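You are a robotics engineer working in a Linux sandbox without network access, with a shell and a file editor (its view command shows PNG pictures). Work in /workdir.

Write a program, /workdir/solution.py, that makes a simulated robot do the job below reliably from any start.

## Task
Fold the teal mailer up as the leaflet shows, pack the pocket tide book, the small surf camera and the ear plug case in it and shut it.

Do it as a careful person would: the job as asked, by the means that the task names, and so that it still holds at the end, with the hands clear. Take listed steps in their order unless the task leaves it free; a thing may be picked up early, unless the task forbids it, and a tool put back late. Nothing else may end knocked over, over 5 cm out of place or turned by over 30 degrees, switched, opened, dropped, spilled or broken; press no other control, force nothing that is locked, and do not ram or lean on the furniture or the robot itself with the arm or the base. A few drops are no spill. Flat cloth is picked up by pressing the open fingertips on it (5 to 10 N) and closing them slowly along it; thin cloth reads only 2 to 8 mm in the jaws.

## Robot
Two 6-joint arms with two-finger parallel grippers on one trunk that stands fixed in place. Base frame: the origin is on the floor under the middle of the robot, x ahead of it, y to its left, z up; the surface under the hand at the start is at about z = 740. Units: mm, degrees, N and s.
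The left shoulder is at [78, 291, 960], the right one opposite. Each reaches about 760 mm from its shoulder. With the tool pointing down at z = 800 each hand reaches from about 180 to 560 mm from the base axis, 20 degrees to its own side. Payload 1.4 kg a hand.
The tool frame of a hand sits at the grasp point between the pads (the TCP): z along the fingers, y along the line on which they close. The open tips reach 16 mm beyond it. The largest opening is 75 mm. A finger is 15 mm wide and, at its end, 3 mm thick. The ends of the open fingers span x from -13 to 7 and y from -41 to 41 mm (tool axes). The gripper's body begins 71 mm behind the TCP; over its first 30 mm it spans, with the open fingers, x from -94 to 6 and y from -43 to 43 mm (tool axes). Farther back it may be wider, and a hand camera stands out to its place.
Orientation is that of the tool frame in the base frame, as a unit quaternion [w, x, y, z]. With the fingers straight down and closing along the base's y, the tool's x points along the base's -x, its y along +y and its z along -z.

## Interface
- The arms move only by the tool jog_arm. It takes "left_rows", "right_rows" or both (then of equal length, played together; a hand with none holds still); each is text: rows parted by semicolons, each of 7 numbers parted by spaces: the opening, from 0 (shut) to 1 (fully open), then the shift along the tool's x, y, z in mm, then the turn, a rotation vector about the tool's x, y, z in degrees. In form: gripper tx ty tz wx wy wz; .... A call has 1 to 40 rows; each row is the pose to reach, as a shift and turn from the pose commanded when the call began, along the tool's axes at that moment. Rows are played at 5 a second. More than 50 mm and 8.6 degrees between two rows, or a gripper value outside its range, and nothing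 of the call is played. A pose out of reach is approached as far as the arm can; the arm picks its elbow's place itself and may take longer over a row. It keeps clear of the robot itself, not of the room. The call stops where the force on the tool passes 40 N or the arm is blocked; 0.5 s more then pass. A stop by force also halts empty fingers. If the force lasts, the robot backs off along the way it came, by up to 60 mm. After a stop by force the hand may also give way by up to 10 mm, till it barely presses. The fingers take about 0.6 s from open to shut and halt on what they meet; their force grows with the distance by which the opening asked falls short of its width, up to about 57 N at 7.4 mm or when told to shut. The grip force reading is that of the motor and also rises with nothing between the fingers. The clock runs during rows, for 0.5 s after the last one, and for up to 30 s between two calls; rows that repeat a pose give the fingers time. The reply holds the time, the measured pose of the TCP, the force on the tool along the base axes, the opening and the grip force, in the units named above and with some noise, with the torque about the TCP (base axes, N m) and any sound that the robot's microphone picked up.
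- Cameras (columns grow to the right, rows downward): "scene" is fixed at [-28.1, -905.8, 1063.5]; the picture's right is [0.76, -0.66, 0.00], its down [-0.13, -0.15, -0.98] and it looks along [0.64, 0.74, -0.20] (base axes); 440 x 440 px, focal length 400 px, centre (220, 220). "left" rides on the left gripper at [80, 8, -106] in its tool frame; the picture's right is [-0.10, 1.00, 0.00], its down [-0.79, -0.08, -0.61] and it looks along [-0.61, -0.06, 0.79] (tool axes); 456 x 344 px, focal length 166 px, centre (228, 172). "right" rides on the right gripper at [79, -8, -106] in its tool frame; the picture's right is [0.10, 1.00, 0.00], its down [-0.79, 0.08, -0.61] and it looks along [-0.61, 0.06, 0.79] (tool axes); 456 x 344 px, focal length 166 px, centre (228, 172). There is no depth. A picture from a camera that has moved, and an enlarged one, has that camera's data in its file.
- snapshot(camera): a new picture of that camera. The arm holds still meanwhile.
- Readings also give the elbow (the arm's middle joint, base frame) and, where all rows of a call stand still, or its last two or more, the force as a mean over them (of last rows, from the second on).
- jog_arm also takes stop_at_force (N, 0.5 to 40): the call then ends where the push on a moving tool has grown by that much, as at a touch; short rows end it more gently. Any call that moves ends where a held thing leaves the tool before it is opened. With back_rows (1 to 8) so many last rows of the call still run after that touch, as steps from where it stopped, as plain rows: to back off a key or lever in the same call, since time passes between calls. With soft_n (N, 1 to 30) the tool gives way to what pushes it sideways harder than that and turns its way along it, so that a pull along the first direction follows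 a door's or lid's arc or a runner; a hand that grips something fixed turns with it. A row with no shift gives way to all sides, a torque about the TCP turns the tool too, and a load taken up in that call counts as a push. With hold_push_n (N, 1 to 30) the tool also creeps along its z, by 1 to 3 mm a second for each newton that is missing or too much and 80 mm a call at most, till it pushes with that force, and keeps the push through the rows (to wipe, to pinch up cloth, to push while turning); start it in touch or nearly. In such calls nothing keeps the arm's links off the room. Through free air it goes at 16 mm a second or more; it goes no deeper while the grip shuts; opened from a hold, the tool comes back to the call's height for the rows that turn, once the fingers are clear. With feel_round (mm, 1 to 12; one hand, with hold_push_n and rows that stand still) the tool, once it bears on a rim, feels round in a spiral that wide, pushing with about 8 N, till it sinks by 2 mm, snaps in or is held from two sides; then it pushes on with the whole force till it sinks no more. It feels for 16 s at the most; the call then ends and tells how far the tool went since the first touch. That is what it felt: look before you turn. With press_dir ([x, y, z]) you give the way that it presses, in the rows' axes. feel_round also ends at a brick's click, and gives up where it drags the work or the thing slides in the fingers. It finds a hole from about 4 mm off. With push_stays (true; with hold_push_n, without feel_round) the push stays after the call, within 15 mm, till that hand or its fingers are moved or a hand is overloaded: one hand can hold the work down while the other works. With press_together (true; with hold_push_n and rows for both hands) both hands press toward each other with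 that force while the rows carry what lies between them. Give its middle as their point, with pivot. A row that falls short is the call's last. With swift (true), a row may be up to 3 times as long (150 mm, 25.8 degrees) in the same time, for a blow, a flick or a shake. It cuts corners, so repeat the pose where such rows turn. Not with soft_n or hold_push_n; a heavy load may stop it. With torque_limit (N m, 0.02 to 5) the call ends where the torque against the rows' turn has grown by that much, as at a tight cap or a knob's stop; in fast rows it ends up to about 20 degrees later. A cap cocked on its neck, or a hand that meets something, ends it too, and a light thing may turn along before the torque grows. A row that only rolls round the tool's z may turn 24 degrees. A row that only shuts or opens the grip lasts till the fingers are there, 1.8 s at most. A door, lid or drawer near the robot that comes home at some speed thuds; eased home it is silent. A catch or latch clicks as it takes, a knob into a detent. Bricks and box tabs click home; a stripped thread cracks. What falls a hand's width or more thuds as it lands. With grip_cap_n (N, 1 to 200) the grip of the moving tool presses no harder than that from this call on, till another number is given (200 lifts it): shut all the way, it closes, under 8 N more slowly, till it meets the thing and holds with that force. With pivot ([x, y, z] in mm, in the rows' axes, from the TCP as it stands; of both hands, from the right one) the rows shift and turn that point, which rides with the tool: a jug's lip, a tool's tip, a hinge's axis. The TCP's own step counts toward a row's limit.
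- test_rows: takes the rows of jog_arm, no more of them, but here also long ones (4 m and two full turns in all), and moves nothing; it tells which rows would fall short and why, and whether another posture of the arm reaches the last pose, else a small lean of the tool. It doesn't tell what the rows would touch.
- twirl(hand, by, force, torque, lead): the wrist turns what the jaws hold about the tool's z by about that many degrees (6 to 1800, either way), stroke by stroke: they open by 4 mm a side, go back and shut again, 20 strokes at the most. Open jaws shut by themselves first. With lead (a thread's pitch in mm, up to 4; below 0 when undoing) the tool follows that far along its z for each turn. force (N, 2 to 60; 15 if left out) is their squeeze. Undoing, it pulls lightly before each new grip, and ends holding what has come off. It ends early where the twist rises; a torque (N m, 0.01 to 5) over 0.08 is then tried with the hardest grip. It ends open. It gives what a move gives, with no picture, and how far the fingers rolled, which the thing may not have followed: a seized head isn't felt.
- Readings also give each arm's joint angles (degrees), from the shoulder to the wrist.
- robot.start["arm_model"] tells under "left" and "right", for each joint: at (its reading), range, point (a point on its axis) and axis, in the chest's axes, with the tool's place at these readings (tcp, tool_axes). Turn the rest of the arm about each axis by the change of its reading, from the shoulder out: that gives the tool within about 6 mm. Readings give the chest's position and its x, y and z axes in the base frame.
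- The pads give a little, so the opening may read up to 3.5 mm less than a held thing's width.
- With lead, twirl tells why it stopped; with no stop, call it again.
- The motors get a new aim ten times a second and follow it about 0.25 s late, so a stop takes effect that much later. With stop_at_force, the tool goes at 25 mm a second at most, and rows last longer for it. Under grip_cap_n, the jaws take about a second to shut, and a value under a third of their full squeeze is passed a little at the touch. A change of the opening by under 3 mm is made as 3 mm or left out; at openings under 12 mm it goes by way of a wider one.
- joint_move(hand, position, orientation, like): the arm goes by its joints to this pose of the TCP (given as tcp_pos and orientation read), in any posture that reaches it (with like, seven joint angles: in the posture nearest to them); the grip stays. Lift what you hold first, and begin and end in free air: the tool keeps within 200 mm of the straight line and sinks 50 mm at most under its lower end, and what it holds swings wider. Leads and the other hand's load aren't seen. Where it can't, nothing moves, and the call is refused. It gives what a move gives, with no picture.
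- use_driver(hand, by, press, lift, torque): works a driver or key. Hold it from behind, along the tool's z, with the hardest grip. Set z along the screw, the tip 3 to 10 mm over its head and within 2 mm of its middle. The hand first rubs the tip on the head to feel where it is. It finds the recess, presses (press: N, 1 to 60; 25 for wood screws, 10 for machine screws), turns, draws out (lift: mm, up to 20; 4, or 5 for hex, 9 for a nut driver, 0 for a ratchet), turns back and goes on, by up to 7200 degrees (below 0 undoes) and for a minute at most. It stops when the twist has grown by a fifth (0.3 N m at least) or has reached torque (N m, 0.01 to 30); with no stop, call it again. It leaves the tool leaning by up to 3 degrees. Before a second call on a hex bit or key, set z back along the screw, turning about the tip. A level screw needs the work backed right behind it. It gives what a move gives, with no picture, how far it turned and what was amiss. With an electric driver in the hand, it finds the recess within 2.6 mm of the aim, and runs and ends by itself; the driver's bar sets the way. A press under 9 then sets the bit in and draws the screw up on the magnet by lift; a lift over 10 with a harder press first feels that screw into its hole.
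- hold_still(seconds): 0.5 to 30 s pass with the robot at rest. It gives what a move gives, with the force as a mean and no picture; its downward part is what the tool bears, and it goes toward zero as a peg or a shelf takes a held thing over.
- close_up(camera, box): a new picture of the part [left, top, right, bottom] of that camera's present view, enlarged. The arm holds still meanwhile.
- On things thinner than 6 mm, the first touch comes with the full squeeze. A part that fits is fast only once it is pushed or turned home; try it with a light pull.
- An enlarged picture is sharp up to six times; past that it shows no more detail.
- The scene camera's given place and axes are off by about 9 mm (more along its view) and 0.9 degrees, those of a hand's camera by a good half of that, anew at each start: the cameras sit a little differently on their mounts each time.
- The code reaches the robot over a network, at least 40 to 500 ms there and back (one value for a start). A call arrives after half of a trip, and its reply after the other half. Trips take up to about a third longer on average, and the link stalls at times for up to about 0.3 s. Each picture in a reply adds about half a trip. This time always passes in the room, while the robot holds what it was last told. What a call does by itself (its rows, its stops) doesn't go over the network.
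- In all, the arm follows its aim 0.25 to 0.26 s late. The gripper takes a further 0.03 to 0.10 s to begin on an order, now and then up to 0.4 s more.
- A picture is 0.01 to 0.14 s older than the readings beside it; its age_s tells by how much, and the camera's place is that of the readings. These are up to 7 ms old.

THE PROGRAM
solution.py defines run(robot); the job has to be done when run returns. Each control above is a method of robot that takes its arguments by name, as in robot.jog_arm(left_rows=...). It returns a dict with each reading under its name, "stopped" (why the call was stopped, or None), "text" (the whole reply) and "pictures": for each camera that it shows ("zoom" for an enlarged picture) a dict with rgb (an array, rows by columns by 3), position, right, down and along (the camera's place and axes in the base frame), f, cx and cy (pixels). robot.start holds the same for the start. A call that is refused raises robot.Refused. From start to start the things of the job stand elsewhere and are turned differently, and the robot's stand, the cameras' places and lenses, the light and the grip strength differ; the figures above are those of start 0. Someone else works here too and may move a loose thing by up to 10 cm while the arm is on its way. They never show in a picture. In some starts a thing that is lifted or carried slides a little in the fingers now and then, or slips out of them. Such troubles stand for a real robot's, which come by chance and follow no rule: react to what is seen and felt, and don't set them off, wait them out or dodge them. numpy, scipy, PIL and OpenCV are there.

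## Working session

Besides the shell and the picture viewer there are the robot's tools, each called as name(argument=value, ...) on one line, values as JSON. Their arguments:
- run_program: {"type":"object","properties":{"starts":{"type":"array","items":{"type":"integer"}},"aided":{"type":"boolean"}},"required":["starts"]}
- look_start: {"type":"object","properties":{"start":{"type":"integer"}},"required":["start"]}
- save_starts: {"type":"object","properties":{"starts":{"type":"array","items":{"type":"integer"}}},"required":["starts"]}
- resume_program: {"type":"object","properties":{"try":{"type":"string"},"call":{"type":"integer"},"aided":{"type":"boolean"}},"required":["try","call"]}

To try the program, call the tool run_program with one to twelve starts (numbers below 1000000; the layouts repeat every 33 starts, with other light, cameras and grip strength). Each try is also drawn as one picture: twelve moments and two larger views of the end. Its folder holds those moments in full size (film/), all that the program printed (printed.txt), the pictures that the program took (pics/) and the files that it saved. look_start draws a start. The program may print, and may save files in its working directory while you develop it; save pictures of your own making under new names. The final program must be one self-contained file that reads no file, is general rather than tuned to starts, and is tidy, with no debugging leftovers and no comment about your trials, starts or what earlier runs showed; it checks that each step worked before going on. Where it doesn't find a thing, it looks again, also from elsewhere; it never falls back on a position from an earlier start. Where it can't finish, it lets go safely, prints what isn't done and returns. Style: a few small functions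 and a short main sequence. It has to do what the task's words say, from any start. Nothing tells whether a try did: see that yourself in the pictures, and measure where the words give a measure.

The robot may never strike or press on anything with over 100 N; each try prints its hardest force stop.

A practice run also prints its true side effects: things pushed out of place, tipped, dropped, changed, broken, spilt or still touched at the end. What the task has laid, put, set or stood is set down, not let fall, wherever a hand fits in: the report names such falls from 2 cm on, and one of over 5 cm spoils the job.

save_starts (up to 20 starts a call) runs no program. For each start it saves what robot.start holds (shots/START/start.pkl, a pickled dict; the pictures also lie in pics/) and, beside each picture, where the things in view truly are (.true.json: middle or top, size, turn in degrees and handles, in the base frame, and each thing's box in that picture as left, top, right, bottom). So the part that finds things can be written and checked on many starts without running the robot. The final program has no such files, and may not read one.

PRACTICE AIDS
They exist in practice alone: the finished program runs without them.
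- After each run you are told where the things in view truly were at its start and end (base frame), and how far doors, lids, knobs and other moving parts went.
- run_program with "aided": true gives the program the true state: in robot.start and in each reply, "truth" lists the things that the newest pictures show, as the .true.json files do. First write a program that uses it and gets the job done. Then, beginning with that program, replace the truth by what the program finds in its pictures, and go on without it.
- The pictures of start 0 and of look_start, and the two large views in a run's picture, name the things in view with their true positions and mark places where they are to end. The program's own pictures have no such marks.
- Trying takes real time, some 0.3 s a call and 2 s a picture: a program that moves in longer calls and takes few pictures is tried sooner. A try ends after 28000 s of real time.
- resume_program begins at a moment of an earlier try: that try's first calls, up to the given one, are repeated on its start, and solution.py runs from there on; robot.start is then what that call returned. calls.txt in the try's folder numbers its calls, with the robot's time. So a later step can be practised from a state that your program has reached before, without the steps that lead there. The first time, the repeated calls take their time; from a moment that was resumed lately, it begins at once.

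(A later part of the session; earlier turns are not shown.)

run_program(starts=[495,497,498,500,502,503,505,506,508,509,511,512])

```text
start 495: the program ran to its end; ended at 1673 s after 924 calls; force stops 0; side effects: none; picture: runs/142_start495/film.png
truly, at the start (base frame, mm): teal mailer middle [510.0, -36.0, 741.0], turned 142.0 degrees; pocket tide book middle [487.0, 432.0, 748.0], turned -22.0 degrees; teal mailer inside top [507.0, -39.0, 743.0], turned 142.0 degrees; small surf camera middle [601.0, -335.0, 752.0], turned -12.0 degrees; ear plug case middle [439.0, 225.0, 749.0], turned 54.0 degrees; teal mailer right lid wing middle [324.0, -106.0, 741.0], turned to 0.0 degrees (shut 90.0, open 0.0); teal mailer lid middle [405.0, -170.0, 741.0], turned to -0.0 degrees (shut 90.0, open 0.0); teal mailer tuck flap middle [356.0, -233.0, 741.0], turned to -0.0 degrees (shut 90.0, open 0.0); teal mailer right back ear middle [370.0, -34.0, 741.0], turned to 0.0 degrees (shut 90.0, open 0.0); teal mailer back wall middle [457.0, -104.0, 741.0], turned to -0.0 degrees (shut 90.0, open 0.0); teal mailer right inner wall middle [359.0, 82.0, 741.0], turned to 0.0 degrees (shut 90.0, open 0.0); teal mailer right outer wall middle [413.0, 39.0, 741.0], turned to -0.0 degrees (shut 90.0, open 0.0); teal mailer left lid wing middle [486.0, -233.0, 741.0], turned to 0.0 degrees (shut 90.0, open 0.0); teal mailer right wall top middle [386.0, 61.0, 741.0], turned to -0.0 degrees (shut 90.0, open 0.0); teal mailer left back ear middle [546.0, -171.0, 741.0], turned to 0.0 degrees (shut 90.0, open 0.0); teal mailer right front ear middle [474.0, 99.0, 741.0], turned to -0.0 degrees (shut 90.0, open 0.0)
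truly, at the end (base frame, mm): teal mailer middle [449.0, 101.0, 741.0], turned -93.0 degrees; teal mailer inside top [453.0, 101.0, 743.0], turned -93.0 degrees; small surf camera middle [429.0, 121.0, 755.0], turned 87.0 degrees; teal mailer left wall top middle [454.0, 189.0, 805.0], turned to 89.4 degrees (shut 90.0, open 0.0); teal mailer left front ear middle [424.0, 190.0, 772.0], turned to 89.5 degrees (shut 90.0, open 0.0); teal mailer left outer wall middle [455.0, 192.0, 773.0], turned to 89.6 degrees (shut 90.0, open 0.0); teal mailer left inner wall middle [454.0, 185.0, 774.0], turned to 89.9 degrees (shut 90.0, open 0.0); teal mailer left back ear middle [484.0, 187.0, 771.0], turned to 89.5 degrees (shut 90.0, open 0.0); teal mailer front wall middle [395.0, 104.0, 773.0], turned to 89.3 degrees (shut 90.0, open 0.0); teal mailer lid middle [450.0, 101.0, 802.0], turned to 91.3 degrees (shut 90.0, open 0.0); teal mailer back wall middle [503.0, 98.0, 773.0], turned to 91.1 degrees (shut 90.0, open 0.0); teal mailer right wall top middle [444.0, 13.0, 805.0], turned to 87.0 degrees (shut 90.0, open 0.0); teal mailer right front ear middle [414.0, 15.0, 772.0], turned to 89.5 degrees (shut 90.0, open 0.0); teal mailer right lid wing middle [446.0, 23.0, 779.0], turned to 93.4 degrees (shut 90.0, open 0.0)
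truly, parts that move: teal mailer right lid wing turns from 90 (shut) to 0 (open) degrees: 0 at the start, 0 to 157.5 on the way, 93.4 at the end; teal mailer lid turns from 90 (shut) to 0 (open) degrees: -0 at the start, -5.1 to 91.4 on the way, 91.3 at the end; teal mailer tuck flap turns from 90 (shut) to 0 (open) degrees: -0 at the start, -1.7 to 140.3 on the way, 88.3 at the end; teal mailer right back ear turns from 90 (shut) to 0 (open) degrees: 0 at the start, -35.2 to 152.4 on the way, 89.5 at the end; teal mailer back wall turns from 90 (shut) to 0 (open) degrees: -0 at the start, -0.2 to 148.7 on the way, 91.1 at the end; teal mailer right inner wall turns from 90 (shut) to 0 (open) degrees: 0 at the start, -0.1 to 112.6 on the way, 92.3 at the end; teal mailer right outer wall turns from 90 (shut) to 0 (open) degrees: -0 at the start, -0.1 to 90.4 on the way, 89.6 at the end; teal mailer left lid wing turns from 90 (shut) to 0 (open) degrees: 0 at the start, 0 to 168.8 on the way, 99.9 at the end
Step not achieved at attempt 1: raising the front wall
Step not achieved at attempt 1: packing the camera
The mailer is folded, packed and shut.

start 497: the program ran to its end; ended at 1799 s after 865 calls; force stops 0; side effects: none; picture: runs/142_start497/film.png
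truly, at the start (base frame, mm): teal mailer middle [398.0, -26.0, 741.0], turned -48.0 degrees; pocket tide book middle [521.0, 270.0, 748.0], turned -7.0 degrees; teal mailer inside top [401.0, -23.0, 743.0], turned -48.0 degrees; small surf camera middle [307.0, -185.0, 752.0], turned -11.0 degrees; ear plug case middle [380.0, 239.0, 749.0], turned -33.0 degrees; teal mailer left back ear middle [387.0, 113.0, 741.0], turned to 0.0 degrees (shut 90.0, open 0.0); teal mailer left inner wall middle [270.0, 117.0, 741.0], turned to 0.0 degrees (shut 90.0, open 0.0); teal mailer left wall top middle [293.0, 92.0, 741.0], turned to 0.0 degrees (shut 90.0, open 0.0); teal mailer left lid wing middle [456.0, 163.0, 741.0], turned to 0.0 degrees (shut 90.0, open 0.0); teal mailer left outer wall middle [316.0, 66.0, 741.0], turned to -0.0 degrees (shut 90.0, open 0.0); teal mailer left front ear middle [261.0, 1.0, 741.0], turned to -0.0 degrees (shut 90.0, open 0.0); teal mailer front wall middle [334.0, -83.0, 741.0], turned to 0.0 degrees (shut 90.0, open 0.0); teal mailer back wall middle [462.0, 31.0, 741.0], turned to -0.0 degrees (shut 90.0, open 0.0); teal mailer lid middle [524.0, 87.0, 741.0], turned to -0.0 degrees (shut 90.0, open 0.0); teal mailer tuck flap middle [584.0, 140.0, 741.0], turned to -0.0 degrees (shut 90.0, open 0.0); teal mailer right front ear middle [409.0, -165.0, 741.0], turned to -0.0 degrees (shut 90.0, open 0.0)
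truly, at the end (base frame, mm): teal mailer middle [436.0, 100.0, 741.0], turned -88.0 degrees; teal mailer inside top [440.0, 100.0, 743.0], turned -88.0 degrees; small surf camera middle [416.0, 125.0, 755.0], turned 93.0 degrees; teal mailer left wall top middle [432.0, 187.0, 804.0], turned to 90.4 degrees (shut 90.0, open 0.0); teal mailer left front ear middle [402.0, 186.0, 772.0], turned to 89.5 degrees (shut 90.0, open 0.0); teal mailer left outer wall middle [432.0, 191.0, 773.0], turned to 89.6 degrees (shut 90.0, open 0.0); teal mailer left lid wing middle [434.0, 179.0, 779.0], turned to 90.4 degrees (shut 90.0, open 0.0); teal mailer left inner wall middle [433.0, 183.0, 773.0], turned to 88.9 degrees (shut 90.0, open 0.0); teal mailer left back ear middle [462.0, 188.0, 771.0], turned to 89.5 degrees (shut 90.0, open 0.0); teal mailer front wall middle [381.0, 98.0, 773.0], turned to 89.3 degrees (shut 90.0, open 0.0); teal mailer tuck flap middle [384.0, 98.0, 772.0], turned to 88.2 degrees (shut 90.0, open 0.0); teal mailer lid middle [436.0, 100.0, 802.0], turned to 91.4 degrees (shut 90.0, open 0.0); teal mailer back wall middle [489.0, 101.0, 773.0], turned to 91.1 degrees (shut 90.0, open 0.0); teal mailer right wall top middle [439.0, 12.0, 805.0], turned to 89.6 degrees (shut 90.0, open 0.0); teal mailer right front ear middle [408.0, 11.0, 772.0], turned to 89.5 degrees (shut 90.0, open 0.0); teal mailer right lid wing middle [440.0, 20.0, 779.0], turned to 89.0 degrees (shut 90.0, open 0.0)
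truly, parts that move: teal mailer left back ear turns from 90 (shut) to 0 (open) degrees: 0 at the start, -54.3 to 162.9 on the way, 89.5 at the end; teal mailer left inner wall turns from 90 (shut) to 0 (open) degrees: 0 at the start, -0.1 to 107.4 on the way, 88.9 at the end; teal mailer left wall top turns from 90 (shut) to 0 (open) degrees: 0 at the start, -0.2 to 98.2 on the way, 90.4 at the end; teal mailer left lid wing turns from 90 (shut) to 0 (open) degrees: 0 at the start, 0 to 154.5 on the way, 90.4 at the end; teal mailer left outer wall turns from 90 (shut) to 0 (open) degrees: -0 at the start, -0 to 90.4 on the way, 89.6 at the end; teal mailer left front ear turns from 90 (shut) to 0 (open) degrees: -0 at the start, -13 to 156.2 on the way, 89.5 at the end; teal mailer front wall turns from 90 (shut) to 0 (open) degrees: 0 at the start, 0 to 142.7 on the way, 89.3 at the end; teal mailer back wall turns from 90 (shut) to 0 (open) degrees: -0 at the start, -0 to 153.7 on the way, 91.1 at the end
Step not achieved at attempt 1: folding the lid's right wing
The mailer is folded, packed and shut.

start 498: the program ran to its end; ended at 1587 s after 841 calls; force stops 0; side effects: none; picture: runs/142_start498/film.png
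truly, at the start (base frame, mm): teal mailer middle [395.0, 125.0, 741.0], turned -108.0 degrees; pocket tide book middle [588.0, 416.0, 748.0], turned 66.0 degrees; teal mailer inside top [399.0, 124.0, 743.0], turned -108.0 degrees; small surf camera middle [556.0, -96.0, 752.0], turned 126.0 degrees; ear plug case middle [589.0, 275.0, 749.0], turned -17.0 degrees; teal mailer left front ear middle [348.0, 257.0, 741.0], turned to -0.0 degrees (shut 90.0, open 0.0); teal mailer right front ear middle [281.0, 45.0, 741.0], turned to -0.0 degrees (shut 90.0, open 0.0); teal mailer right wall top middle [347.0, -25.0, 741.0], turned to 0.0 degrees (shut 90.0, open 0.0); teal mailer right inner wall middle [337.0, -57.0, 741.0], turned to 0.0 degrees (shut 90.0, open 0.0); teal mailer right outer wall middle [358.0, 9.0, 741.0], turned to -0.0 degrees (shut 90.0, open 0.0); teal mailer left wall top middle [442.0, 275.0, 741.0], turned to 0.0 degrees (shut 90.0, open 0.0); teal mailer left outer wall middle [432.0, 242.0, 741.0], turned to -0.0 degrees (shut 90.0, open 0.0); teal mailer left inner wall middle [453.0, 308.0, 741.0], turned to 0.0 degrees (shut 90.0, open 0.0); teal mailer front wall middle [314.0, 151.0, 741.0], turned to 0.0 degrees (shut 90.0, open 0.0); teal mailer right back ear middle [441.0, -6.0, 741.0], turned to 0.0 degrees (shut 90.0, open 0.0); teal mailer left back ear middle [509.0, 206.0, 741.0], turned to 0.0 degrees (shut 90.0, open 0.0)
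truly, at the end (base frame, mm): teal mailer middle [440.0, 105.0, 741.0], turned -90.0 degrees; teal mailer inside top [444.0, 105.0, 743.0], turned -90.0 degrees; small surf camera middle [417.0, 131.0, 755.0], turned 92.0 degrees; teal mailer left wall top middle [439.0, 192.0, 805.0], turned to 88.5 degrees (shut 90.0, open 0.0); teal mailer left front ear middle [409.0, 192.0, 772.0], turned to 89.5 degrees (shut 90.0, open 0.0); teal mailer left outer wall middle [439.0, 196.0, 773.0], turned to 89.6 degrees (shut 90.0, open 0.0); teal mailer left inner wall middle [439.0, 188.0, 774.0], turned to 90.8 degrees (shut 90.0, open 0.0); teal mailer left lid wing middle [441.0, 183.0, 779.0], turned to 91.9 degrees (shut 90.0, open 0.0); teal mailer left back ear middle [469.0, 192.0, 771.0], turned to 89.5 degrees (shut 90.0, open 0.0); teal mailer front wall middle [386.0, 104.0, 773.0], turned to 89.3 degrees (shut 90.0, open 0.0); teal mailer tuck flap middle [389.0, 104.0, 772.0], turned to 88.2 degrees (shut 90.0, open 0.0); teal mailer lid middle [440.0, 105.0, 802.0], turned to 91.4 degrees (shut 90.0, open 0.0); teal mailer back wall middle [493.0, 105.0, 773.0], turned to 91.1 degrees (shut 90.0, open 0.0); teal mailer right wall top middle [441.0, 17.0, 805.0], turned to 90.0 degrees (shut 90.0, open 0.0)
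truly, parts that move: teal mailer left front ear turns from 90 (shut) to 0 (open) degrees: -0 at the start, -11.9 to 154.8 on the way, 89.5 at the end; teal mailer right front ear turns from 90 (shut) to 0 (open) degrees: -0 at the start, -11.9 to 154.8 on the way, 89.5 at the end; teal mailer right wall top turns from 90 (shut) to 0 (open) degrees: 0 at the start, 0 to 98.8 on the way, 90 at the end; teal mailer right inner wall turns from 90 (shut) to 0 (open) degrees: 0 at the start, 0 to 108.3 on the way, 89.3 at the end; teal mailer right outer wall turns from 90 (shut) to 0 (open) degrees: -0 at the start, -0 to 90.4 on the way, 89.6 at the end; teal mailer left wall top turns from 90 (shut) to 0 (open) degrees: 0 at the start, 0 to 98.3 on the way, 88.5 at the end; teal mailer left outer wall turns from 90 (shut) to 0 (open) degrees: -0 at the start, -0 to 90.4 on the way, 89.6 at the end; teal mailer left inner wall turns from 90 (shut) to 0 (open) degrees: 0 at the start, -0.1 to 110.8 on the way, 90.8 at the end
The mailer is folded, packed and shut.

start 500: the program ran to its end; ended at 1765 s after 885 calls; force stops 0; side effects: none; picture: runs/142_start500/film.png
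truly, at the start (base frame, mm): teal mailer middle [333.0, 43.0, 741.0], turned 44.0 degrees; pocket tide book middle [524.0, 318.0, 748.0], turned -80.0 degrees; teal mailer inside top [330.0, 46.0, 743.0], turned 44.0 degrees; small surf camera middle [343.0, -202.0, 752.0], turned -120.0 degrees; ear plug case middle [499.0, 466.0, 749.0], turned -45.0 degrees; teal mailer left outer wall middle [245.0, -42.0, 741.0], turned to -0.0 degrees (shut 90.0, open 0.0); teal mailer left wall top middle [220.0, -66.0, 741.0], turned to 0.0 degrees (shut 90.0, open 0.0); teal mailer left back ear middle [195.0, 26.0, 741.0], turned to 0.0 degrees (shut 90.0, open 0.0); teal mailer left front ear middle [312.0, -95.0, 741.0], turned to -0.0 degrees (shut 90.0, open 0.0); teal mailer back wall middle [274.0, 105.0, 741.0], turned to -0.0 degrees (shut 90.0, open 0.0); teal mailer left inner wall middle [196.0, -90.0, 741.0], turned to 0.0 degrees (shut 90.0, open 0.0); teal mailer front wall middle [393.0, -18.0, 741.0], turned to 0.0 degrees (shut 90.0, open 0.0); teal mailer left lid wing middle [141.0, 94.0, 741.0], turned to 0.0 degrees (shut 90.0, open 0.0); teal mailer lid middle [215.0, 165.0, 741.0], turned to -0.0 degrees (shut 90.0, open 0.0); teal mailer right lid wing middle [289.0, 237.0, 741.0], turned to 0.0 degrees (shut 90.0, open 0.0); teal mailer right outer wall middle [421.0, 129.0, 741.0], turned to -0.0 degrees (shut 90.0, open 0.0)
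truly, at the end (base frame, mm): teal mailer middle [438.0, 112.0, 741.0], turned -90.0 degrees; teal mailer inside top [442.0, 112.0, 743.0], turned -90.0 degrees; small surf camera middle [414.0, 137.0, 755.0], turned -90.0 degrees; teal mailer left wall top middle [438.0, 200.0, 805.0], turned to 88.6 degrees (shut 90.0, open 0.0); teal mailer left front ear middle [407.0, 200.0, 772.0], turned to 89.5 degrees (shut 90.0, open 0.0); teal mailer left outer wall middle [438.0, 203.0, 773.0], turned to 89.6 degrees (shut 90.0, open 0.0); teal mailer left inner wall middle [438.0, 196.0, 774.0], turned to 90.8 degrees (shut 90.0, open 0.0); teal mailer left back ear middle [467.0, 200.0, 771.0], turned to 89.5 degrees (shut 90.0, open 0.0); teal mailer front wall middle [384.0, 112.0, 773.0], turned to 89.3 degrees (shut 90.0, open 0.0); teal mailer tuck flap middle [387.0, 112.0, 772.0], turned to 88.2 degrees (shut 90.0, open 0.0); teal mailer lid middle [438.0, 112.0, 802.0], turned to 91.4 degrees (shut 90.0, open 0.0); leaflet middle [635.0, -290.0, 873.0], turned -106.0 degrees; teal mailer back wall middle [492.0, 113.0, 773.0], turned to 91.1 degrees (shut 90.0, open 0.0); teal mailer right wall top middle [439.0, 25.0, 804.0], turned to 90.5 degrees (shut 90.0, open 0.0); teal mailer right front ear middle [408.0, 25.0, 772.0], turned to 89.5 degrees (shut 90.0, open 0.0); teal mailer right lid wing middle [440.0, 32.0, 779.0], turned to 89.0 degrees (shut 90.0, open 0.0)
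truly, parts that move: teal mailer left outer wall turns from 90 (shut) to 0 (open) degrees: -0 at the start, -0 to 90.4 on the way, 89.6 at the end; teal mailer left wall top turns from 90 (shut) to 0 (open) degrees: 0 at the start, -0.2 to 99.3 on the way, 88.6 at the end; teal mailer left back ear turns from 90 (shut) to 0 (open) degrees: 0 at the start, -49.7 to 154.8 on the way, 89.5 at the end; teal mailer left front ear turns from 90 (shut) to 0 (open) degrees: -0 at the start, -11 to 159.6 on the way, 89.5 at the end; teal mailer back wall turns from 90 (shut) to 0 (open) degrees: -0 at the start, -0.1 to 152.4 on the way, 91.1 at the end; teal mailer left inner wall turns from 90 (shut) to 0 (open) degrees: 0 at the start, -0.1 to 110.1 on the way, 90.8 at the end; teal mailer front wall turns from 90 (shut) to 0 (open) degrees: 0 at the start, 0 to 141.6 on the way, 89.3 at the end; teal mailer left lid wing turns from 90 (shut) to 0 (open) degrees: 0 at the start, 0 to 162.9 on the way, 95.6 at the end
Trouble: the book was not between the jaws
Step not achieved at attempt 1: setting the book aside
The mailer is folded, packed and shut.

start 502: the program ran to its end; ended at 1596 s after 903 calls; force stops 0; side effects: none; picture: runs/142_start502/film.png
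truly, at the start (base frame, mm): teal mailer middle [384.0, -16.0, 741.0], turned -21.0 degrees; pocket tide book middle [490.0, 318.0, 748.0], turned -153.0 degrees; teal mailer inside top [386.0, -12.0, 743.0], turned -21.0 degrees; small surf camera middle [338.0, -390.0, 752.0], turned -108.0 degrees; ear plug case middle [346.0, 307.0, 749.0], turned -91.0 degrees; teal mailer front wall middle [354.0, -96.0, 741.0], turned to 0.0 degrees (shut 90.0, open 0.0); teal mailer left back ear middle [310.0, 102.0, 741.0], turned to 0.0 degrees (shut 90.0, open 0.0); teal mailer left lid wing middle [348.0, 179.0, 741.0], turned to 0.0 degrees (shut 90.0, open 0.0); teal mailer left front ear middle [250.0, -55.0, 741.0], turned to -0.0 degrees (shut 90.0, open 0.0); teal mailer left outer wall middle [270.0, 27.0, 741.0], turned to -0.0 degrees (shut 90.0, open 0.0); teal mailer left wall top middle [237.0, 40.0, 741.0], turned to -0.0 degrees (shut 90.0, open 0.0); teal mailer right front ear middle [459.0, -134.0, 741.0], turned to -0.0 degrees (shut 90.0, open 0.0); teal mailer left inner wall middle [205.0, 52.0, 741.0], turned to -0.0 degrees (shut 90.0, open 0.0); teal mailer back wall middle [415.0, 64.0, 741.0], turned to -0.0 degrees (shut 90.0, open 0.0); teal mailer lid middle [444.0, 142.0, 741.0], turned to -0.0 degrees (shut 90.0, open 0.0); teal mailer tuck flap middle [473.0, 217.0, 741.0], turned to -0.0 degrees (shut 90.0, open 0.0)
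truly, at the end (base frame, mm): teal mailer middle [456.0, 122.0, 741.0], turned -91.0 degrees; teal mailer inside top [460.0, 122.0, 743.0], turned -91.0 degrees; small surf camera middle [436.0, 147.0, 755.0], turned -93.0 degrees; teal mailer left wall top middle [458.0, 210.0, 805.0], turned to 88.3 degrees (shut 90.0, open 0.0); teal mailer left front ear middle [428.0, 211.0, 772.0], turned to 89.5 degrees (shut 90.0, open 0.0); teal mailer left outer wall middle [458.0, 213.0, 773.0], turned to 89.6 degrees (shut 90.0, open 0.0); teal mailer left inner wall middle [458.0, 206.0, 774.0], turned to 91.0 degrees (shut 90.0, open 0.0); teal mailer left lid wing middle [459.0, 200.0, 779.0], turned to 94.2 degrees (shut 90.0, open 0.0); teal mailer left back ear middle [488.0, 209.0, 771.0], turned to 89.5 degrees (shut 90.0, open 0.0); teal mailer front wall middle [402.0, 124.0, 773.0], turned to 89.2 degrees (shut 90.0, open 0.0); teal mailer tuck flap middle [405.0, 123.0, 772.0], turned to 88.3 degrees (shut 90.0, open 0.0); teal mailer lid middle [456.0, 122.0, 802.0], turned to 91.3 degrees (shut 90.0, open 0.0); teal mailer back wall middle [509.0, 121.0, 773.0], turned to 91.1 degrees (shut 90.0, open 0.0); teal mailer right wall top middle [454.0, 34.0, 805.0], turned to 87.3 degrees (shut 90.0, open 0.0); teal mailer right front ear middle [423.0, 35.0, 772.0], turned to 89.5 degrees (shut 90.0, open 0.0); teal mailer right lid wing middle [455.0, 46.0, 779.0], turned to 97.5 degrees (shut 90.0, open 0.0)
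truly, parts that move: teal mailer front wall turns from 90 (shut) to 0 (open) degrees: 0 at the start, 0 to 141.5 on the way, 89.2 at the end; teal mailer left back ear turns from 90 (shut) to 0 (open) degrees: 0 at the start, -36 to 154.3 on the way, 89.5 at the end; teal mailer left lid wing turns from 90 (shut) to 0 (open) degrees: 0 at the start, 0 to 160.4 on the way, 94.2 at the end; teal mailer left front ear turns from 90 (shut) to 0 (open) degrees: -0 at the start, -10.6 to 151 on the way, 89.5 at the end; teal mailer left outer wall turns from 90 (shut) to 0 (open) degrees: -0 at the start, -0 to 90.4 on the way, 89.6 at the end; teal mailer left wall top turns from 90 (shut) to 0 (open) degrees: -0 at the start, -0 to 98.3 on the way, 88.3 at the end; teal mailer right front ear turns from 90 (shut) to 0 (open) degrees: -0 at the start, -10.6 to 159 on the way, 89.5 at the end; teal mailer left inner wall turns from 90 (shut) to 0 (open) degrees: -0 at the start, -0.1 to 107.8 on the way, 91 at the end
Trouble: the case was not between the jaws
Step not achieved at attempt 1: setting the case aside
Step not achieved at attempt 1: packing the camera
The mailer is folded, packed and shut.

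start 503: the program ran to its end; ended at 1768 s after 952 calls; force stops 1, the hardest at 40 N; side effects: none; picture: runs/142_start503/film.png
truly, at the start (base frame, mm): teal mailer middle [474.0, 177.0, 741.0], turned -142.0 degrees; pocket tide book middle [391.0, 387.0, 748.0], turned 94.0 degrees; teal mailer inside top [476.0, 174.0, 743.0], turned -142.0 degrees; small surf camera middle [417.0, -70.0, 752.0], turned 123.0 degrees; ear plug case middle [591.0, 426.0, 749.0], turned -5.0 degrees; teal mailer right inner wall middle [323.0, 59.0, 741.0], turned to -0.0 degrees (shut 90.0, open 0.0); teal mailer right wall top middle [350.0, 80.0, 741.0], turned to -0.0 degrees (shut 90.0, open 0.0); teal mailer front wall middle [421.0, 244.0, 741.0], turned to 0.0 degrees (shut 90.0, open 0.0); teal mailer right outer wall middle [377.0, 101.0, 741.0], turned to -0.0 degrees (shut 90.0, open 0.0); teal mailer left front ear middle [509.0, 312.0, 741.0], turned to -0.0 degrees (shut 90.0, open 0.0); teal mailer right front ear middle [334.0, 174.0, 741.0], turned to -0.0 degrees (shut 90.0, open 0.0); teal mailer right back ear middle [438.0, 42.0, 741.0], turned to 0.0 degrees (shut 90.0, open 0.0); teal mailer left outer wall middle [570.0, 253.0, 741.0], turned to -0.0 degrees (shut 90.0, open 0.0); teal mailer right lid wing middle [498.0, -20.0, 741.0], turned to 0.0 degrees (shut 90.0, open 0.0); teal mailer left wall top middle [597.0, 274.0, 741.0], turned to 0.0 degrees (shut 90.0, open 0.0); teal mailer left inner wall middle [624.0, 296.0, 741.0], turned to 0.0 degrees (shut 90.0, open 0.0)
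truly, at the end (base frame, mm): teal mailer middle [444.0, 87.0, 741.0], turned -95.0 degrees; teal mailer inside top [448.0, 86.0, 743.0], turned -95.0 degrees; small surf camera middle [425.0, 110.0, 755.0], turned 86.0 degrees; teal mailer left wall top middle [451.0, 174.0, 805.0], turned to 89.9 degrees (shut 90.0, open 0.0); teal mailer left front ear middle [420.0, 176.0, 772.0], turned to 89.5 degrees (shut 90.0, open 0.0); teal mailer left outer wall middle [451.0, 177.0, 773.0], turned to 89.6 degrees (shut 90.0, open 0.0); teal mailer left inner wall middle [450.0, 170.0, 774.0], turned to 89.5 degrees (shut 90.0, open 0.0); teal mailer left lid wing middle [451.0, 164.0, 779.0], turned to 95.6 degrees (shut 90.0, open 0.0); teal mailer left back ear middle [480.0, 172.0, 771.0], turned to 89.5 degrees (shut 90.0, open 0.0); teal mailer front wall middle [389.0, 91.0, 773.0], turned to 89.3 degrees (shut 90.0, open 0.0); teal mailer tuck flap middle [392.0, 91.0, 772.0], turned to 88.2 degrees (shut 90.0, open 0.0); teal mailer lid middle [444.0, 87.0, 802.0], turned to 91.4 degrees (shut 90.0, open 0.0); teal mailer back wall middle [497.0, 82.0, 773.0], turned to 91.1 degrees (shut 90.0, open 0.0); teal mailer right wall top middle [437.0, -1.0, 805.0], turned to 85.2 degrees (shut 90.0, open 0.0); teal mailer right front ear middle [406.0, 2.0, 772.0], turned to 89.5 degrees (shut 90.0, open 0.0); teal mailer right lid wing middle [439.0, 8.0, 779.0], turned to 90.5 degrees (shut 90.0, open 0.0)
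truly, parts that move: teal mailer right inner wall turns from 90 (shut) to 0 (open) degrees: -0 at the start, -0.1 to 113.3 on the way, 94.1 at the end; teal mailer right wall top turns from 90 (shut) to 0 (open) degrees: -0 at the start, -0 to 96.9 on the way, 85.2 at the end; teal mailer front wall turns from 90 (shut) to 0 (open) degrees: 0 at the start, 0 to 141.5 on the way, 89.3 at the end; teal mailer right outer wall turns from 90 (shut) to 0 (open) degrees: -0 at the start, -0 to 90.4 on the way, 89.6 at the end; teal mailer left front ear turns from 90 (shut) to 0 (open) degrees: -0 at the start, -10.5 to 158.1 on the way, 89.5 at the end; teal mailer right front ear turns from 90 (shut) to 0 (open) degrees: -0 at the start, -10.5 to 158.1 on the way, 89.5 at the end; teal mailer right back ear turns from 90 (shut) to 0 (open) degrees: 0 at the start, -28.4 to 151.7 on the way, 89.5 at the end; teal mailer left outer wall turns from 90 (shut) to 0 (open) degrees: -0 at the start, -0 to 90.4 on the way, 89.6 at the end
Trouble: stopped in row 40 (left hand): the force on the tool passed its limit at 40 N (the readings are from after the stop); the commanded pose is now the measured one
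Step not achieved at attempt 1: placing the blank
Step not achieved at attempt 1: loosening the front wall
Step not achieved at attempt 2: loosening the front wall
Step not achieved at attempt 3: loosening the front wall
The mailer is folded, packed and shut.

start 505: the program ran to its end; ended at 1736 s after 901 calls; force stops 0; side effects: none; picture: runs/142_start505/film.png
truly, at the start (base frame, mm): teal mailer middle [455.0, 133.0, 741.0], turned -82.0 degrees; pocket tide book middle [445.0, 435.0, 748.0], turned 107.0 degrees; teal mailer inside top [459.0, 133.0, 743.0], turned -82.0 degrees; small surf camera middle [388.0, -269.0, 752.0], turned -25.0 degrees; ear plug case middle [537.0, 351.0, 749.0], turned -85.0 degrees; teal mailer right front ear middle [387.0, 11.0, 741.0], turned to -0.0 degrees (shut 90.0, open 0.0); teal mailer front wall middle [370.0, 121.0, 741.0], turned to 0.0 degrees (shut 90.0, open 0.0); teal mailer right outer wall middle [472.0, 11.0, 741.0], turned to -0.0 degrees (shut 90.0, open 0.0); teal mailer right wall top middle [476.0, -23.0, 741.0], turned to 0.0 degrees (shut 90.0, open 0.0); teal mailer right inner wall middle [481.0, -57.0, 741.0], turned to 0.0 degrees (shut 90.0, open 0.0); teal mailer left front ear middle [356.0, 231.0, 741.0], turned to -0.0 degrees (shut 90.0, open 0.0); teal mailer right back ear middle [553.0, 34.0, 741.0], turned to 0.0 degrees (shut 90.0, open 0.0); teal mailer back wall middle [539.0, 144.0, 741.0], turned to -0.0 degrees (shut 90.0, open 0.0); teal mailer left outer wall middle [438.0, 254.0, 741.0], turned to -0.0 degrees (shut 90.0, open 0.0); teal mailer left wall top middle [433.0, 288.0, 741.0], turned to 0.0 degrees (shut 90.0, open 0.0); teal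 mailer left inner wall middle [428.0, 322.0, 741.0], turned to 0.0 degrees (shut 90.0, open 0.0)
truly, at the end (base frame, mm): teal mailer middle [455.0, 107.0, 741.0], turned -85.0 degrees; pocket tide book middle [463.0, 66.0, 751.0], turned 6.0 degrees; teal mailer inside top [459.0, 107.0, 743.0], turned -85.0 degrees; ear plug case middle [476.0, 135.0, 752.0], turned -168.0 degrees; teal mailer left wall top middle [447.0, 195.0, 804.0], turned to 90.7 degrees (shut 90.0, open 0.0); teal mailer left outer wall middle [447.0, 198.0, 773.0], turned to 89.6 degrees (shut 90.0, open 0.0); teal mailer left inner wall middle [448.0, 191.0, 773.0], turned to 88.7 degrees (shut 90.0, open 0.0); teal mailer left lid wing middle [449.0, 183.0, 779.0], turned to 99.7 degrees (shut 90.0, open 0.0); teal mailer front wall middle [400.0, 103.0, 773.0], turned to 89.2 degrees (shut 90.0, open 0.0); teal mailer tuck flap middle [403.0, 103.0, 772.0], turned to 88.2 degrees (shut 90.0, open 0.0); teal mailer lid middle [455.0, 107.0, 802.0], turned to 91.4 degrees (shut 90.0, open 0.0); teal mailer back wall middle [508.0, 112.0, 773.0], turned to 91.2 degrees (shut 90.0, open 0.0)
truly, parts that move: teal mailer right front ear turns from 90 (shut) to 0 (open) degrees: -0 at the start, -12.5 to 151 on the way, 89.5 at the end; teal mailer front wall turns from 90 (shut) to 0 (open) degrees: 0 at the start, 0 to 142.4 on the way, 89.2 at the end; teal mailer right outer wall turns from 90 (shut) to 0 (open) degrees: -0 at the start, -0 to 90.4 on the way, 89.6 at the end; teal mailer right wall top turns from 90 (shut) to 0 (open) degrees: 0 at the start, 0 to 98.7 on the way, 84.9 at the end; teal mailer right inner wall turns from 90 (shut) to 0 (open) degrees: 0 at the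 start, -0.1 to 111.2 on the way, 94.4 at the end; teal mailer left front ear turns from 90 (shut) to 0 (open) degrees: -0 at the start, -12.5 to 156.6 on the way, 89.5 at the end; teal mailer right back ear turns from 90 (shut) to 0 (open) degrees: 0 at the start, -36 to 153 on the way, 89.5 at the end; teal mailer back wall turns from 90 (shut) to 0 (open) degrees: -0 at the start, -0 to 148.9 on the way, 91.2 at the end
Trouble: the case was not between the jaws
Step not achieved at attempt 1: packing the case
The mailer is folded, packed and shut.

start 506: the program ran to its end; ended at 1479 s after 838 calls; force stops 0; side effects: none; picture: runs/142_start506/film.png
truly, at the start (base frame, mm): teal mailer middle [401.0, 217.0, 741.0], turned -132.0 degrees; pocket tide book middle [459.0, 499.0, 748.0], turned 111.0 degrees; teal mailer inside top [404.0, 215.0, 743.0], turned -132.0 degrees; small surf camera middle [271.0, -278.0, 752.0], turned -51.0 degrees; ear plug case middle [246.0, 299.0, 749.0], turned 113.0 degrees; teal mailer right inner wall middle [273.0, 74.0, 741.0], turned to 0.0 degrees (shut 90.0, open 0.0); teal mailer right wall top middle [296.0, 100.0, 741.0], turned to 0.0 degrees (shut 90.0, open 0.0); teal mailer right outer wall middle [319.0, 126.0, 741.0], turned to -0.0 degrees (shut 90.0, open 0.0); teal mailer right back ear middle [389.0, 78.0, 741.0], turned to 0.0 degrees (shut 90.0, open 0.0); teal mailer right front ear middle [264.0, 190.0, 741.0], turned to -0.0 degrees (shut 90.0, open 0.0); teal mailer right lid wing middle [459.0, 28.0, 741.0], turned to 0.0 degrees (shut 90.0, open 0.0); teal mailer left front ear middle [412.0, 356.0, 741.0], turned to -0.0 degrees (shut 90.0, open 0.0); teal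 mailer front wall middle [337.0, 274.0, 741.0], turned to 0.0 degrees (shut 90.0, open 0.0); teal mailer back wall middle [465.0, 160.0, 741.0], turned to -0.0 degrees (shut 90.0, open 0.0); teal mailer left outer wall middle [482.0, 309.0, 741.0], turned to -0.0 degrees (shut 90.0, open 0.0); teal mailer left wall top middle [505.0, 335.0, 741.0], turned to 0.0 degrees (shut 90.0, open 0.0)
truly, at the end (base frame, mm): teal mailer middle [448.0, 119.0, 741.0], turned -88.0 degrees; teal mailer inside top [452.0, 119.0, 743.0], turned -88.0 degrees; small surf camera middle [428.0, 143.0, 755.0], turned -87.0 degrees; teal mailer left wall top middle [446.0, 207.0, 805.0], turned to 89.0 degrees (shut 90.0, open 0.0); teal mailer left front ear middle [415.0, 206.0, 772.0], turned to 89.5 degrees (shut 90.0, open 0.0); teal mailer left outer wall middle [446.0, 210.0, 773.0], turned to 89.6 degrees (shut 90.0, open 0.0); teal mailer left inner wall middle [446.0, 203.0, 774.0], turned to 90.3 degrees (shut 90.0, open 0.0); teal mailer left lid wing middle [447.0, 197.0, 779.0], turned to 95.7 degrees (shut 90.0, open 0.0); teal mailer left back ear middle [475.0, 208.0, 771.0], turned to 89.5 degrees (shut 90.0, open 0.0); teal mailer front wall middle [394.0, 118.0, 773.0], turned to 89.3 degrees (shut 90.0, open 0.0); teal mailer tuck flap middle [397.0, 118.0, 772.0], turned to 88.2 degrees (shut 90.0, open 0.0); teal mailer lid middle [449.0, 119.0, 802.0], turned to 91.4 degrees (shut 90.0, open 0.0); teal mailer back wall middle [502.0, 121.0, 773.0], turned to 91.1 degrees (shut 90.0, open 0.0); teal mailer right wall top middle [451.0, 32.0, 805.0], turned to 83.7 degrees (shut 90.0, open 0.0); teal mailer right front ear middle [420.0, 31.0, 772.0], turned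 to 89.5 degrees (shut 90.0, open 0.0); teal mailer right lid wing middle [452.0, 40.0, 779.0], turned to 89.1 degrees (shut 90.0, open 0.0)
truly, parts that move: teal mailer right inner wall turns from 90 (shut) to 0 (open) degrees: 0 at the start, 0 to 110.6 on the way, 95.6 at the end; teal mailer right wall top turns from 90 (shut) to 0 (open) degrees: 0 at the start, 0 to 98.7 on the way, 83.7 at the end; teal mailer right outer wall turns from 90 (shut) to 0 (open) degrees: -0 at the start, -0 to 90.4 on the way, 89.6 at the end; teal mailer right back ear turns from 90 (shut) to 0 (open) degrees: 0 at the start, -40.9 to 153.7 on the way, 89.5 at the end; teal mailer right front ear turns from 90 (shut) to 0 (open) degrees: -0 at the start, -12.1 to 150.5 on the way, 89.5 at the end; teal mailer right lid wing turns from 90 (shut) to 0 (open) degrees: 0 at the start, -0.2 to 151.4 on the way, 89.1 at the end; teal mailer left front ear turns from 90 (shut) to 0 (open) degrees: -0 at the start, -12.1 to 157.4 on the way, 89.5 at the end; teal mailer front wall turns from 90 (shut) to 0 (open) degrees: 0 at the start, 0 to 142.3 on the way, 89.3 at the end
The mailer is folded, packed and shut.

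start 508: the program ran to its end; ended at 1791 s after 949 calls; force stops 0; side effects: none; picture: runs/142_start508/film.png
truly, at the start (base frame, mm): teal mailer middle [433.0, -20.0, 741.0], turned -111.0 degrees; pocket tide book middle [356.0, 221.0, 748.0], turned -168.0 degrees; teal mailer inside top [437.0, -22.0, 743.0], turned -111.0 degrees; small surf camera middle [539.0, -280.0, 752.0], turned 14.0 degrees; ear plug case middle [655.0, 131.0, 749.0], turned 66.0 degrees; teal mailer right inner wall middle [365.0, -199.0, 741.0], turned to 0.0 degrees (shut 90.0, open 0.0); teal mailer right wall top middle [378.0, -167.0, 741.0], turned to 0.0 degrees (shut 90.0, open 0.0); teal mailer right outer wall middle [390.0, -135.0, 741.0], turned to -0.0 degrees (shut 90.0, open 0.0); teal mailer left front ear middle [394.0, 114.0, 741.0], turned to -0.0 degrees (shut 90.0, open 0.0); teal mailer right front ear middle [315.0, -94.0, 741.0], turned to -0.0 degrees (shut 90.0, open 0.0); teal mailer right back ear middle [473.0, -154.0, 741.0], turned to 0.0 degrees (shut 90.0, open 0.0); teal mailer left wall top middle [489.0, 127.0, 741.0], turned to 0.0 degrees (shut 90.0, open 0.0); teal mailer left outer wall middle [477.0, 94.0, 741.0], turned to -0.0 degrees (shut 90.0, open 0.0); teal mailer left inner wall middle [501.0, 159.0, 741.0], turned to 0.0 degrees (shut 90.0, open 0.0); teal mailer front wall middle [354.0, 10.0, 741.0], turned to 0.0 degrees (shut 90.0, open 0.0); teal mailer right lid wing middle [556.0, -176.0, 741.0], turned to 0.0 degrees (shut 90.0, open 0.0)
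truly, at the end (base frame, mm): teal mailer middle [453.0, 102.0, 741.0], turned -94.0 degrees; teal mailer inside top [457.0, 102.0, 743.0], turned -94.0 degrees; small surf camera middle [436.0, 130.0, 755.0], turned 87.0 degrees; teal mailer left wall top middle [459.0, 189.0, 805.0], turned to 88.6 degrees (shut 90.0, open 0.0); teal mailer left front ear middle [428.0, 191.0, 772.0], turned to 89.5 degrees (shut 90.0, open 0.0); teal mailer left outer wall middle [459.0, 193.0, 773.0], turned to 89.6 degrees (shut 90.0, open 0.0); teal mailer left inner wall middle [458.0, 186.0, 774.0], turned to 90.8 degrees (shut 90.0, open 0.0); teal mailer left back ear middle [488.0, 187.0, 771.0], turned to 89.5 degrees (shut 90.0, open 0.0); teal mailer front wall middle [399.0, 105.0, 773.0], turned to 89.3 degrees (shut 90.0, open 0.0); teal mailer tuck flap middle [402.0, 105.0, 772.0], turned to 88.2 degrees (shut 90.0, open 0.0); teal mailer lid middle [453.0, 102.0, 802.0], turned to 91.4 degrees (shut 90.0, open 0.0); teal mailer back wall middle [506.0, 98.0, 773.0], turned to 91.1 degrees (shut 90.0, open 0.0); teal mailer right wall top middle [447.0, 14.0, 805.0], turned to 86.3 degrees (shut 90.0, open 0.0); teal mailer right front ear middle [417.0, 16.0, 772.0], turned to 89.5 degrees (shut 90.0, open 0.0); teal mailer right lid wing middle [449.0, 25.0, 779.0], turned to 95.4 degrees (shut 90.0, open 0.0); teal mailer right inner wall middle [447.0, 18.0, 774.0], turned to 93.1 degrees (shut 90.0, open 0.0)
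truly, parts that move: teal mailer right inner wall turns from 90 (shut) to 0 (open) degrees: 0 at the start, -0.1 to 110.2 on the way, 93.1 at the end; teal mailer right wall top turns from 90 (shut) to 0 (open) degrees: 0 at the start, 0 to 98.2 on the way, 86.3 at the end; teal mailer right outer wall turns from 90 (shut) to 0 (open) degrees: -0 at the start, -0 to 90.4 on the way, 89.6 at the end; teal mailer left front ear turns from 90 (shut) to 0 (open) degrees: -0 at the start, -10.3 to 157.3 on the way, 89.5 at the end; teal mailer right front ear turns from 90 (shut) to 0 (open) degrees: -0 at the start, -10.3 to 157.5 on the way, 89.5 at the end; teal mailer right back ear turns from 90 (shut) to 0 (open) degrees: 0 at the start, -32.2 to 153.5 on the way, 89.5 at the end; teal mailer left wall top turns from 90 (shut) to 0 (open) degrees: 0 at the start, 0 to 98.3 on the way, 88.6 at the end; teal mailer left outer wall turns from 90 (shut) to 0 (open) degrees: -0 at the start, -0 to 90.4 on the way, 89.6 at the end
Trouble: stopped in row 9 (right hand): the held thing left the tool; the commanded pose is now the measured one
Step not achieved at attempt 1: setting the camera aside
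Step not achieved at attempt 1: folding the left ears
The mailer is folded, packed and shut.

start 509: the program ran to its end; ended at 1561 s after 842 calls; force stops 0; side effects: none; picture: runs/142_start509/film.png
truly, at the start (base frame, mm): teal mailer middle [392.0, 20.0, 741.0], turned -118.0 degrees; pocket tide book middle [580.0, 266.0, 748.0], turned -95.0 degrees; teal mailer inside top [395.0, 19.0, 743.0], turned -118.0 degrees; small surf camera middle [382.0, -237.0, 752.0], turned 124.0 degrees; ear plug case middle [463.0, 360.0, 749.0], turned -7.0 degrees; teal mailer right outer wall middle [335.0, -88.0, 741.0], turned to -0.0 degrees (shut 90.0, open 0.0); teal mailer right wall top middle [319.0, -119.0, 741.0], turned to 0.0 degrees (shut 90.0, open 0.0); teal mailer right inner wall middle [303.0, -149.0, 741.0], turned to 0.0 degrees (shut 90.0, open 0.0); teal mailer right front ear middle [266.0, -39.0, 741.0], turned to -0.0 degrees (shut 90.0, open 0.0); teal mailer right back ear middle [415.0, -117.0, 741.0], turned to 0.0 degrees (shut 90.0, open 0.0); teal mailer front wall middle [316.0, 60.0, 741.0], turned to 0.0 degrees (shut 90.0, open 0.0); teal mailer back wall middle [468.0, -20.0, 741.0], turned to -0.0 degrees (shut 90.0, open 0.0); teal mailer right lid wing middle [494.0, -149.0, 741.0], turned to 0.0 degrees (shut 90.0, open 0.0); teal mailer lid middle [542.0, -59.0, 741.0], turned to -0.0 degrees (shut 90.0, open 0.0); teal mailer left outer wall middle [449.0, 129.0, 741.0], turned to -0.0 degrees (shut 90.0, open 0.0); teal mailer left front ear middle [369.0, 158.0, 741.0], turned to -0.0 degrees (shut 90.0, open 0.0)
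truly, at the end (base frame, mm): teal mailer middle [445.0, 113.0, 741.0], turned -91.0 degrees; teal mailer inside top [449.0, 113.0, 743.0], turned -91.0 degrees; small surf camera middle [425.0, 142.0, 755.0], turned 90.0 degrees; teal mailer left wall top middle [447.0, 201.0, 805.0], turned to 88.5 degrees (shut 90.0, open 0.0); teal mailer left front ear middle [416.0, 201.0, 772.0], turned to 89.5 degrees (shut 90.0, open 0.0); teal mailer left outer wall middle [447.0, 204.0, 773.0], turned to 89.6 degrees (shut 90.0, open 0.0); teal mailer left lid wing middle [448.0, 193.0, 779.0], turned to 89.6 degrees (shut 90.0, open 0.0); teal mailer left inner wall middle [447.0, 197.0, 774.0], turned to 90.9 degrees (shut 90.0, open 0.0); teal mailer left back ear middle [476.0, 200.0, 771.0], turned to 89.5 degrees (shut 90.0, open 0.0); teal mailer front wall middle [391.0, 114.0, 773.0], turned to 89.3 degrees (shut 90.0, open 0.0); teal mailer tuck flap middle [394.0, 114.0, 772.0], turned to 88.2 degrees (shut 90.0, open 0.0); teal mailer lid middle [446.0, 113.0, 802.0], turned to 91.4 degrees (shut 90.0, open 0.0); teal mailer back wall middle [499.0, 112.0, 773.0], turned to 91.1 degrees (shut 90.0, open 0.0); teal mailer right wall top middle [444.0, 25.0, 805.0], turned to 86.9 degrees (shut 90.0, open 0.0); teal mailer right front ear middle [413.0, 26.0, 772.0], turned to 89.5 degrees (shut 90.0, open 0.0); teal mailer right lid wing middle [445.0, 34.0, 779.0], turned to 90.4 degrees (shut 90.0, open 0.0)
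truly, parts that move: teal mailer right outer wall turns from 90 (shut) to 0 (open) degrees: -0 at the start, -0 to 90.4 on the way, 89.6 at the end; teal mailer right wall top turns from 90 (shut) to 0 (open) degrees: 0 at the start, 0 to 98.4 on the way, 86.9 at the end; teal mailer right inner wall turns from 90 (shut) to 0 (open) degrees: 0 at the start, -0.1 to 111.8 on the way, 92.5 at the end; teal mailer right front ear turns from 90 (shut) to 0 (open) degrees: -0 at the start, -11.9 to 156.6 on the way, 89.5 at the end; teal mailer right back ear turns from 90 (shut) to 0 (open) degrees: 0 at the start, -37.5 to 154.1 on the way, 89.5 at the end; teal mailer front wall turns from 90 (shut) to 0 (open) degrees: 0 at the start, 0 to 142.2 on the way, 89.3 at the end; teal mailer back wall turns from 90 (shut) to 0 (open) degrees: -0 at the start, -0 to 149.3 on the way, 91.1 at the end; teal mailer right lid wing turns from 90 (shut) to 0 (open) degrees: 0 at the start, 0 to 154.7 on the way, 90.4 at the end
The mailer is folded, packed and shut.

start 511: the program ran to its end; ended at 1596 s after 867 calls; force stops 0; side effects: none; picture: runs/142_start511/film.png
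truly, at the start (base frame, mm): teal mailer middle [479.0, 114.0, 741.0], turned -151.0 degrees; pocket tide book middle [622.0, 322.0, 748.0], turned 131.0 degrees; teal mailer inside top [481.0, 111.0, 743.0], turned -151.0 degrees; small surf camera middle [451.0, -395.0, 752.0], turned -149.0 degrees; ear plug case middle [510.0, 353.0, 749.0], turned -17.0 degrees; teal mailer right inner wall middle [311.0, 22.0, 741.0], turned to -0.0 degrees (shut 90.0, open 0.0); teal mailer right front ear middle [341.0, 135.0, 741.0], turned to -0.0 degrees (shut 90.0, open 0.0); teal mailer right wall top middle [341.0, 39.0, 741.0], turned to -0.0 degrees (shut 90.0, open 0.0); teal mailer right back ear middle [422.0, -13.0, 741.0], turned to 0.0 degrees (shut 90.0, open 0.0); teal mailer front wall middle [438.0, 189.0, 741.0], turned to 0.0 degrees (shut 90.0, open 0.0); teal mailer right outer wall middle [372.0, 56.0, 741.0], turned to -0.0 degrees (shut 90.0, open 0.0); teal mailer right lid wing middle [470.0, -84.0, 741.0], turned to 0.0 degrees (shut 90.0, open 0.0); teal mailer left front ear middle [536.0, 241.0, 741.0], turned to -0.0 degrees (shut 90.0, open 0.0); teal mailer back wall middle [520.0, 39.0, 741.0], turned to -0.0 degrees (shut 90.0, open 0.0); teal mailer lid middle [560.0, -35.0, 741.0], turned to -0.0 degrees (shut 90.0, open 0.0); teal mailer left outer wall middle [587.0, 173.0, 741.0], turned to -0.0 degrees (shut 90.0, open 0.0)
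truly, at the end (base frame, mm): teal mailer middle [452.0, 88.0, 741.0], turned -94.0 degrees; teal mailer inside top [456.0, 88.0, 743.0], turned -94.0 degrees; small surf camera middle [435.0, 113.0, 755.0], turned -94.0 degrees; teal mailer left wall top middle [457.0, 176.0, 805.0], turned to 90.2 degrees (shut 90.0, open 0.0); teal mailer left front ear middle [427.0, 178.0, 772.0], turned to 89.5 degrees (shut 90.0, open 0.0); teal mailer left outer wall middle [458.0, 179.0, 773.0], turned to 89.6 degrees (shut 90.0, open 0.0); teal mailer left inner wall middle [457.0, 172.0, 774.0], turned to 89.1 degrees (shut 90.0, open 0.0); teal mailer left lid wing middle [458.0, 166.0, 779.0], turned to 92.6 degrees (shut 90.0, open 0.0); teal mailer left back ear middle [487.0, 174.0, 771.0], turned to 89.5 degrees (shut 90.0, open 0.0); teal mailer front wall middle [397.0, 92.0, 773.0], turned to 89.3 degrees (shut 90.0, open 0.0); teal mailer tuck flap middle [400.0, 92.0, 772.0], turned to 88.2 degrees (shut 90.0, open 0.0); teal mailer lid middle [452.0, 88.0, 802.0], turned to 91.4 degrees (shut 90.0, open 0.0); teal mailer back wall middle [505.0, 85.0, 773.0], turned to 91.1 degrees (shut 90.0, open 0.0); teal mailer right wall top middle [446.0, 1.0, 805.0], turned to 90.1 degrees (shut 90.0, open 0.0); teal mailer right front ear middle [415.0, 3.0, 772.0], turned to 89.5 degrees (shut 90.0, open 0.0); teal mailer right lid wing middle [448.0, 8.0, 779.0], turned to 89.0 degrees (shut 90.0, open 0.0)
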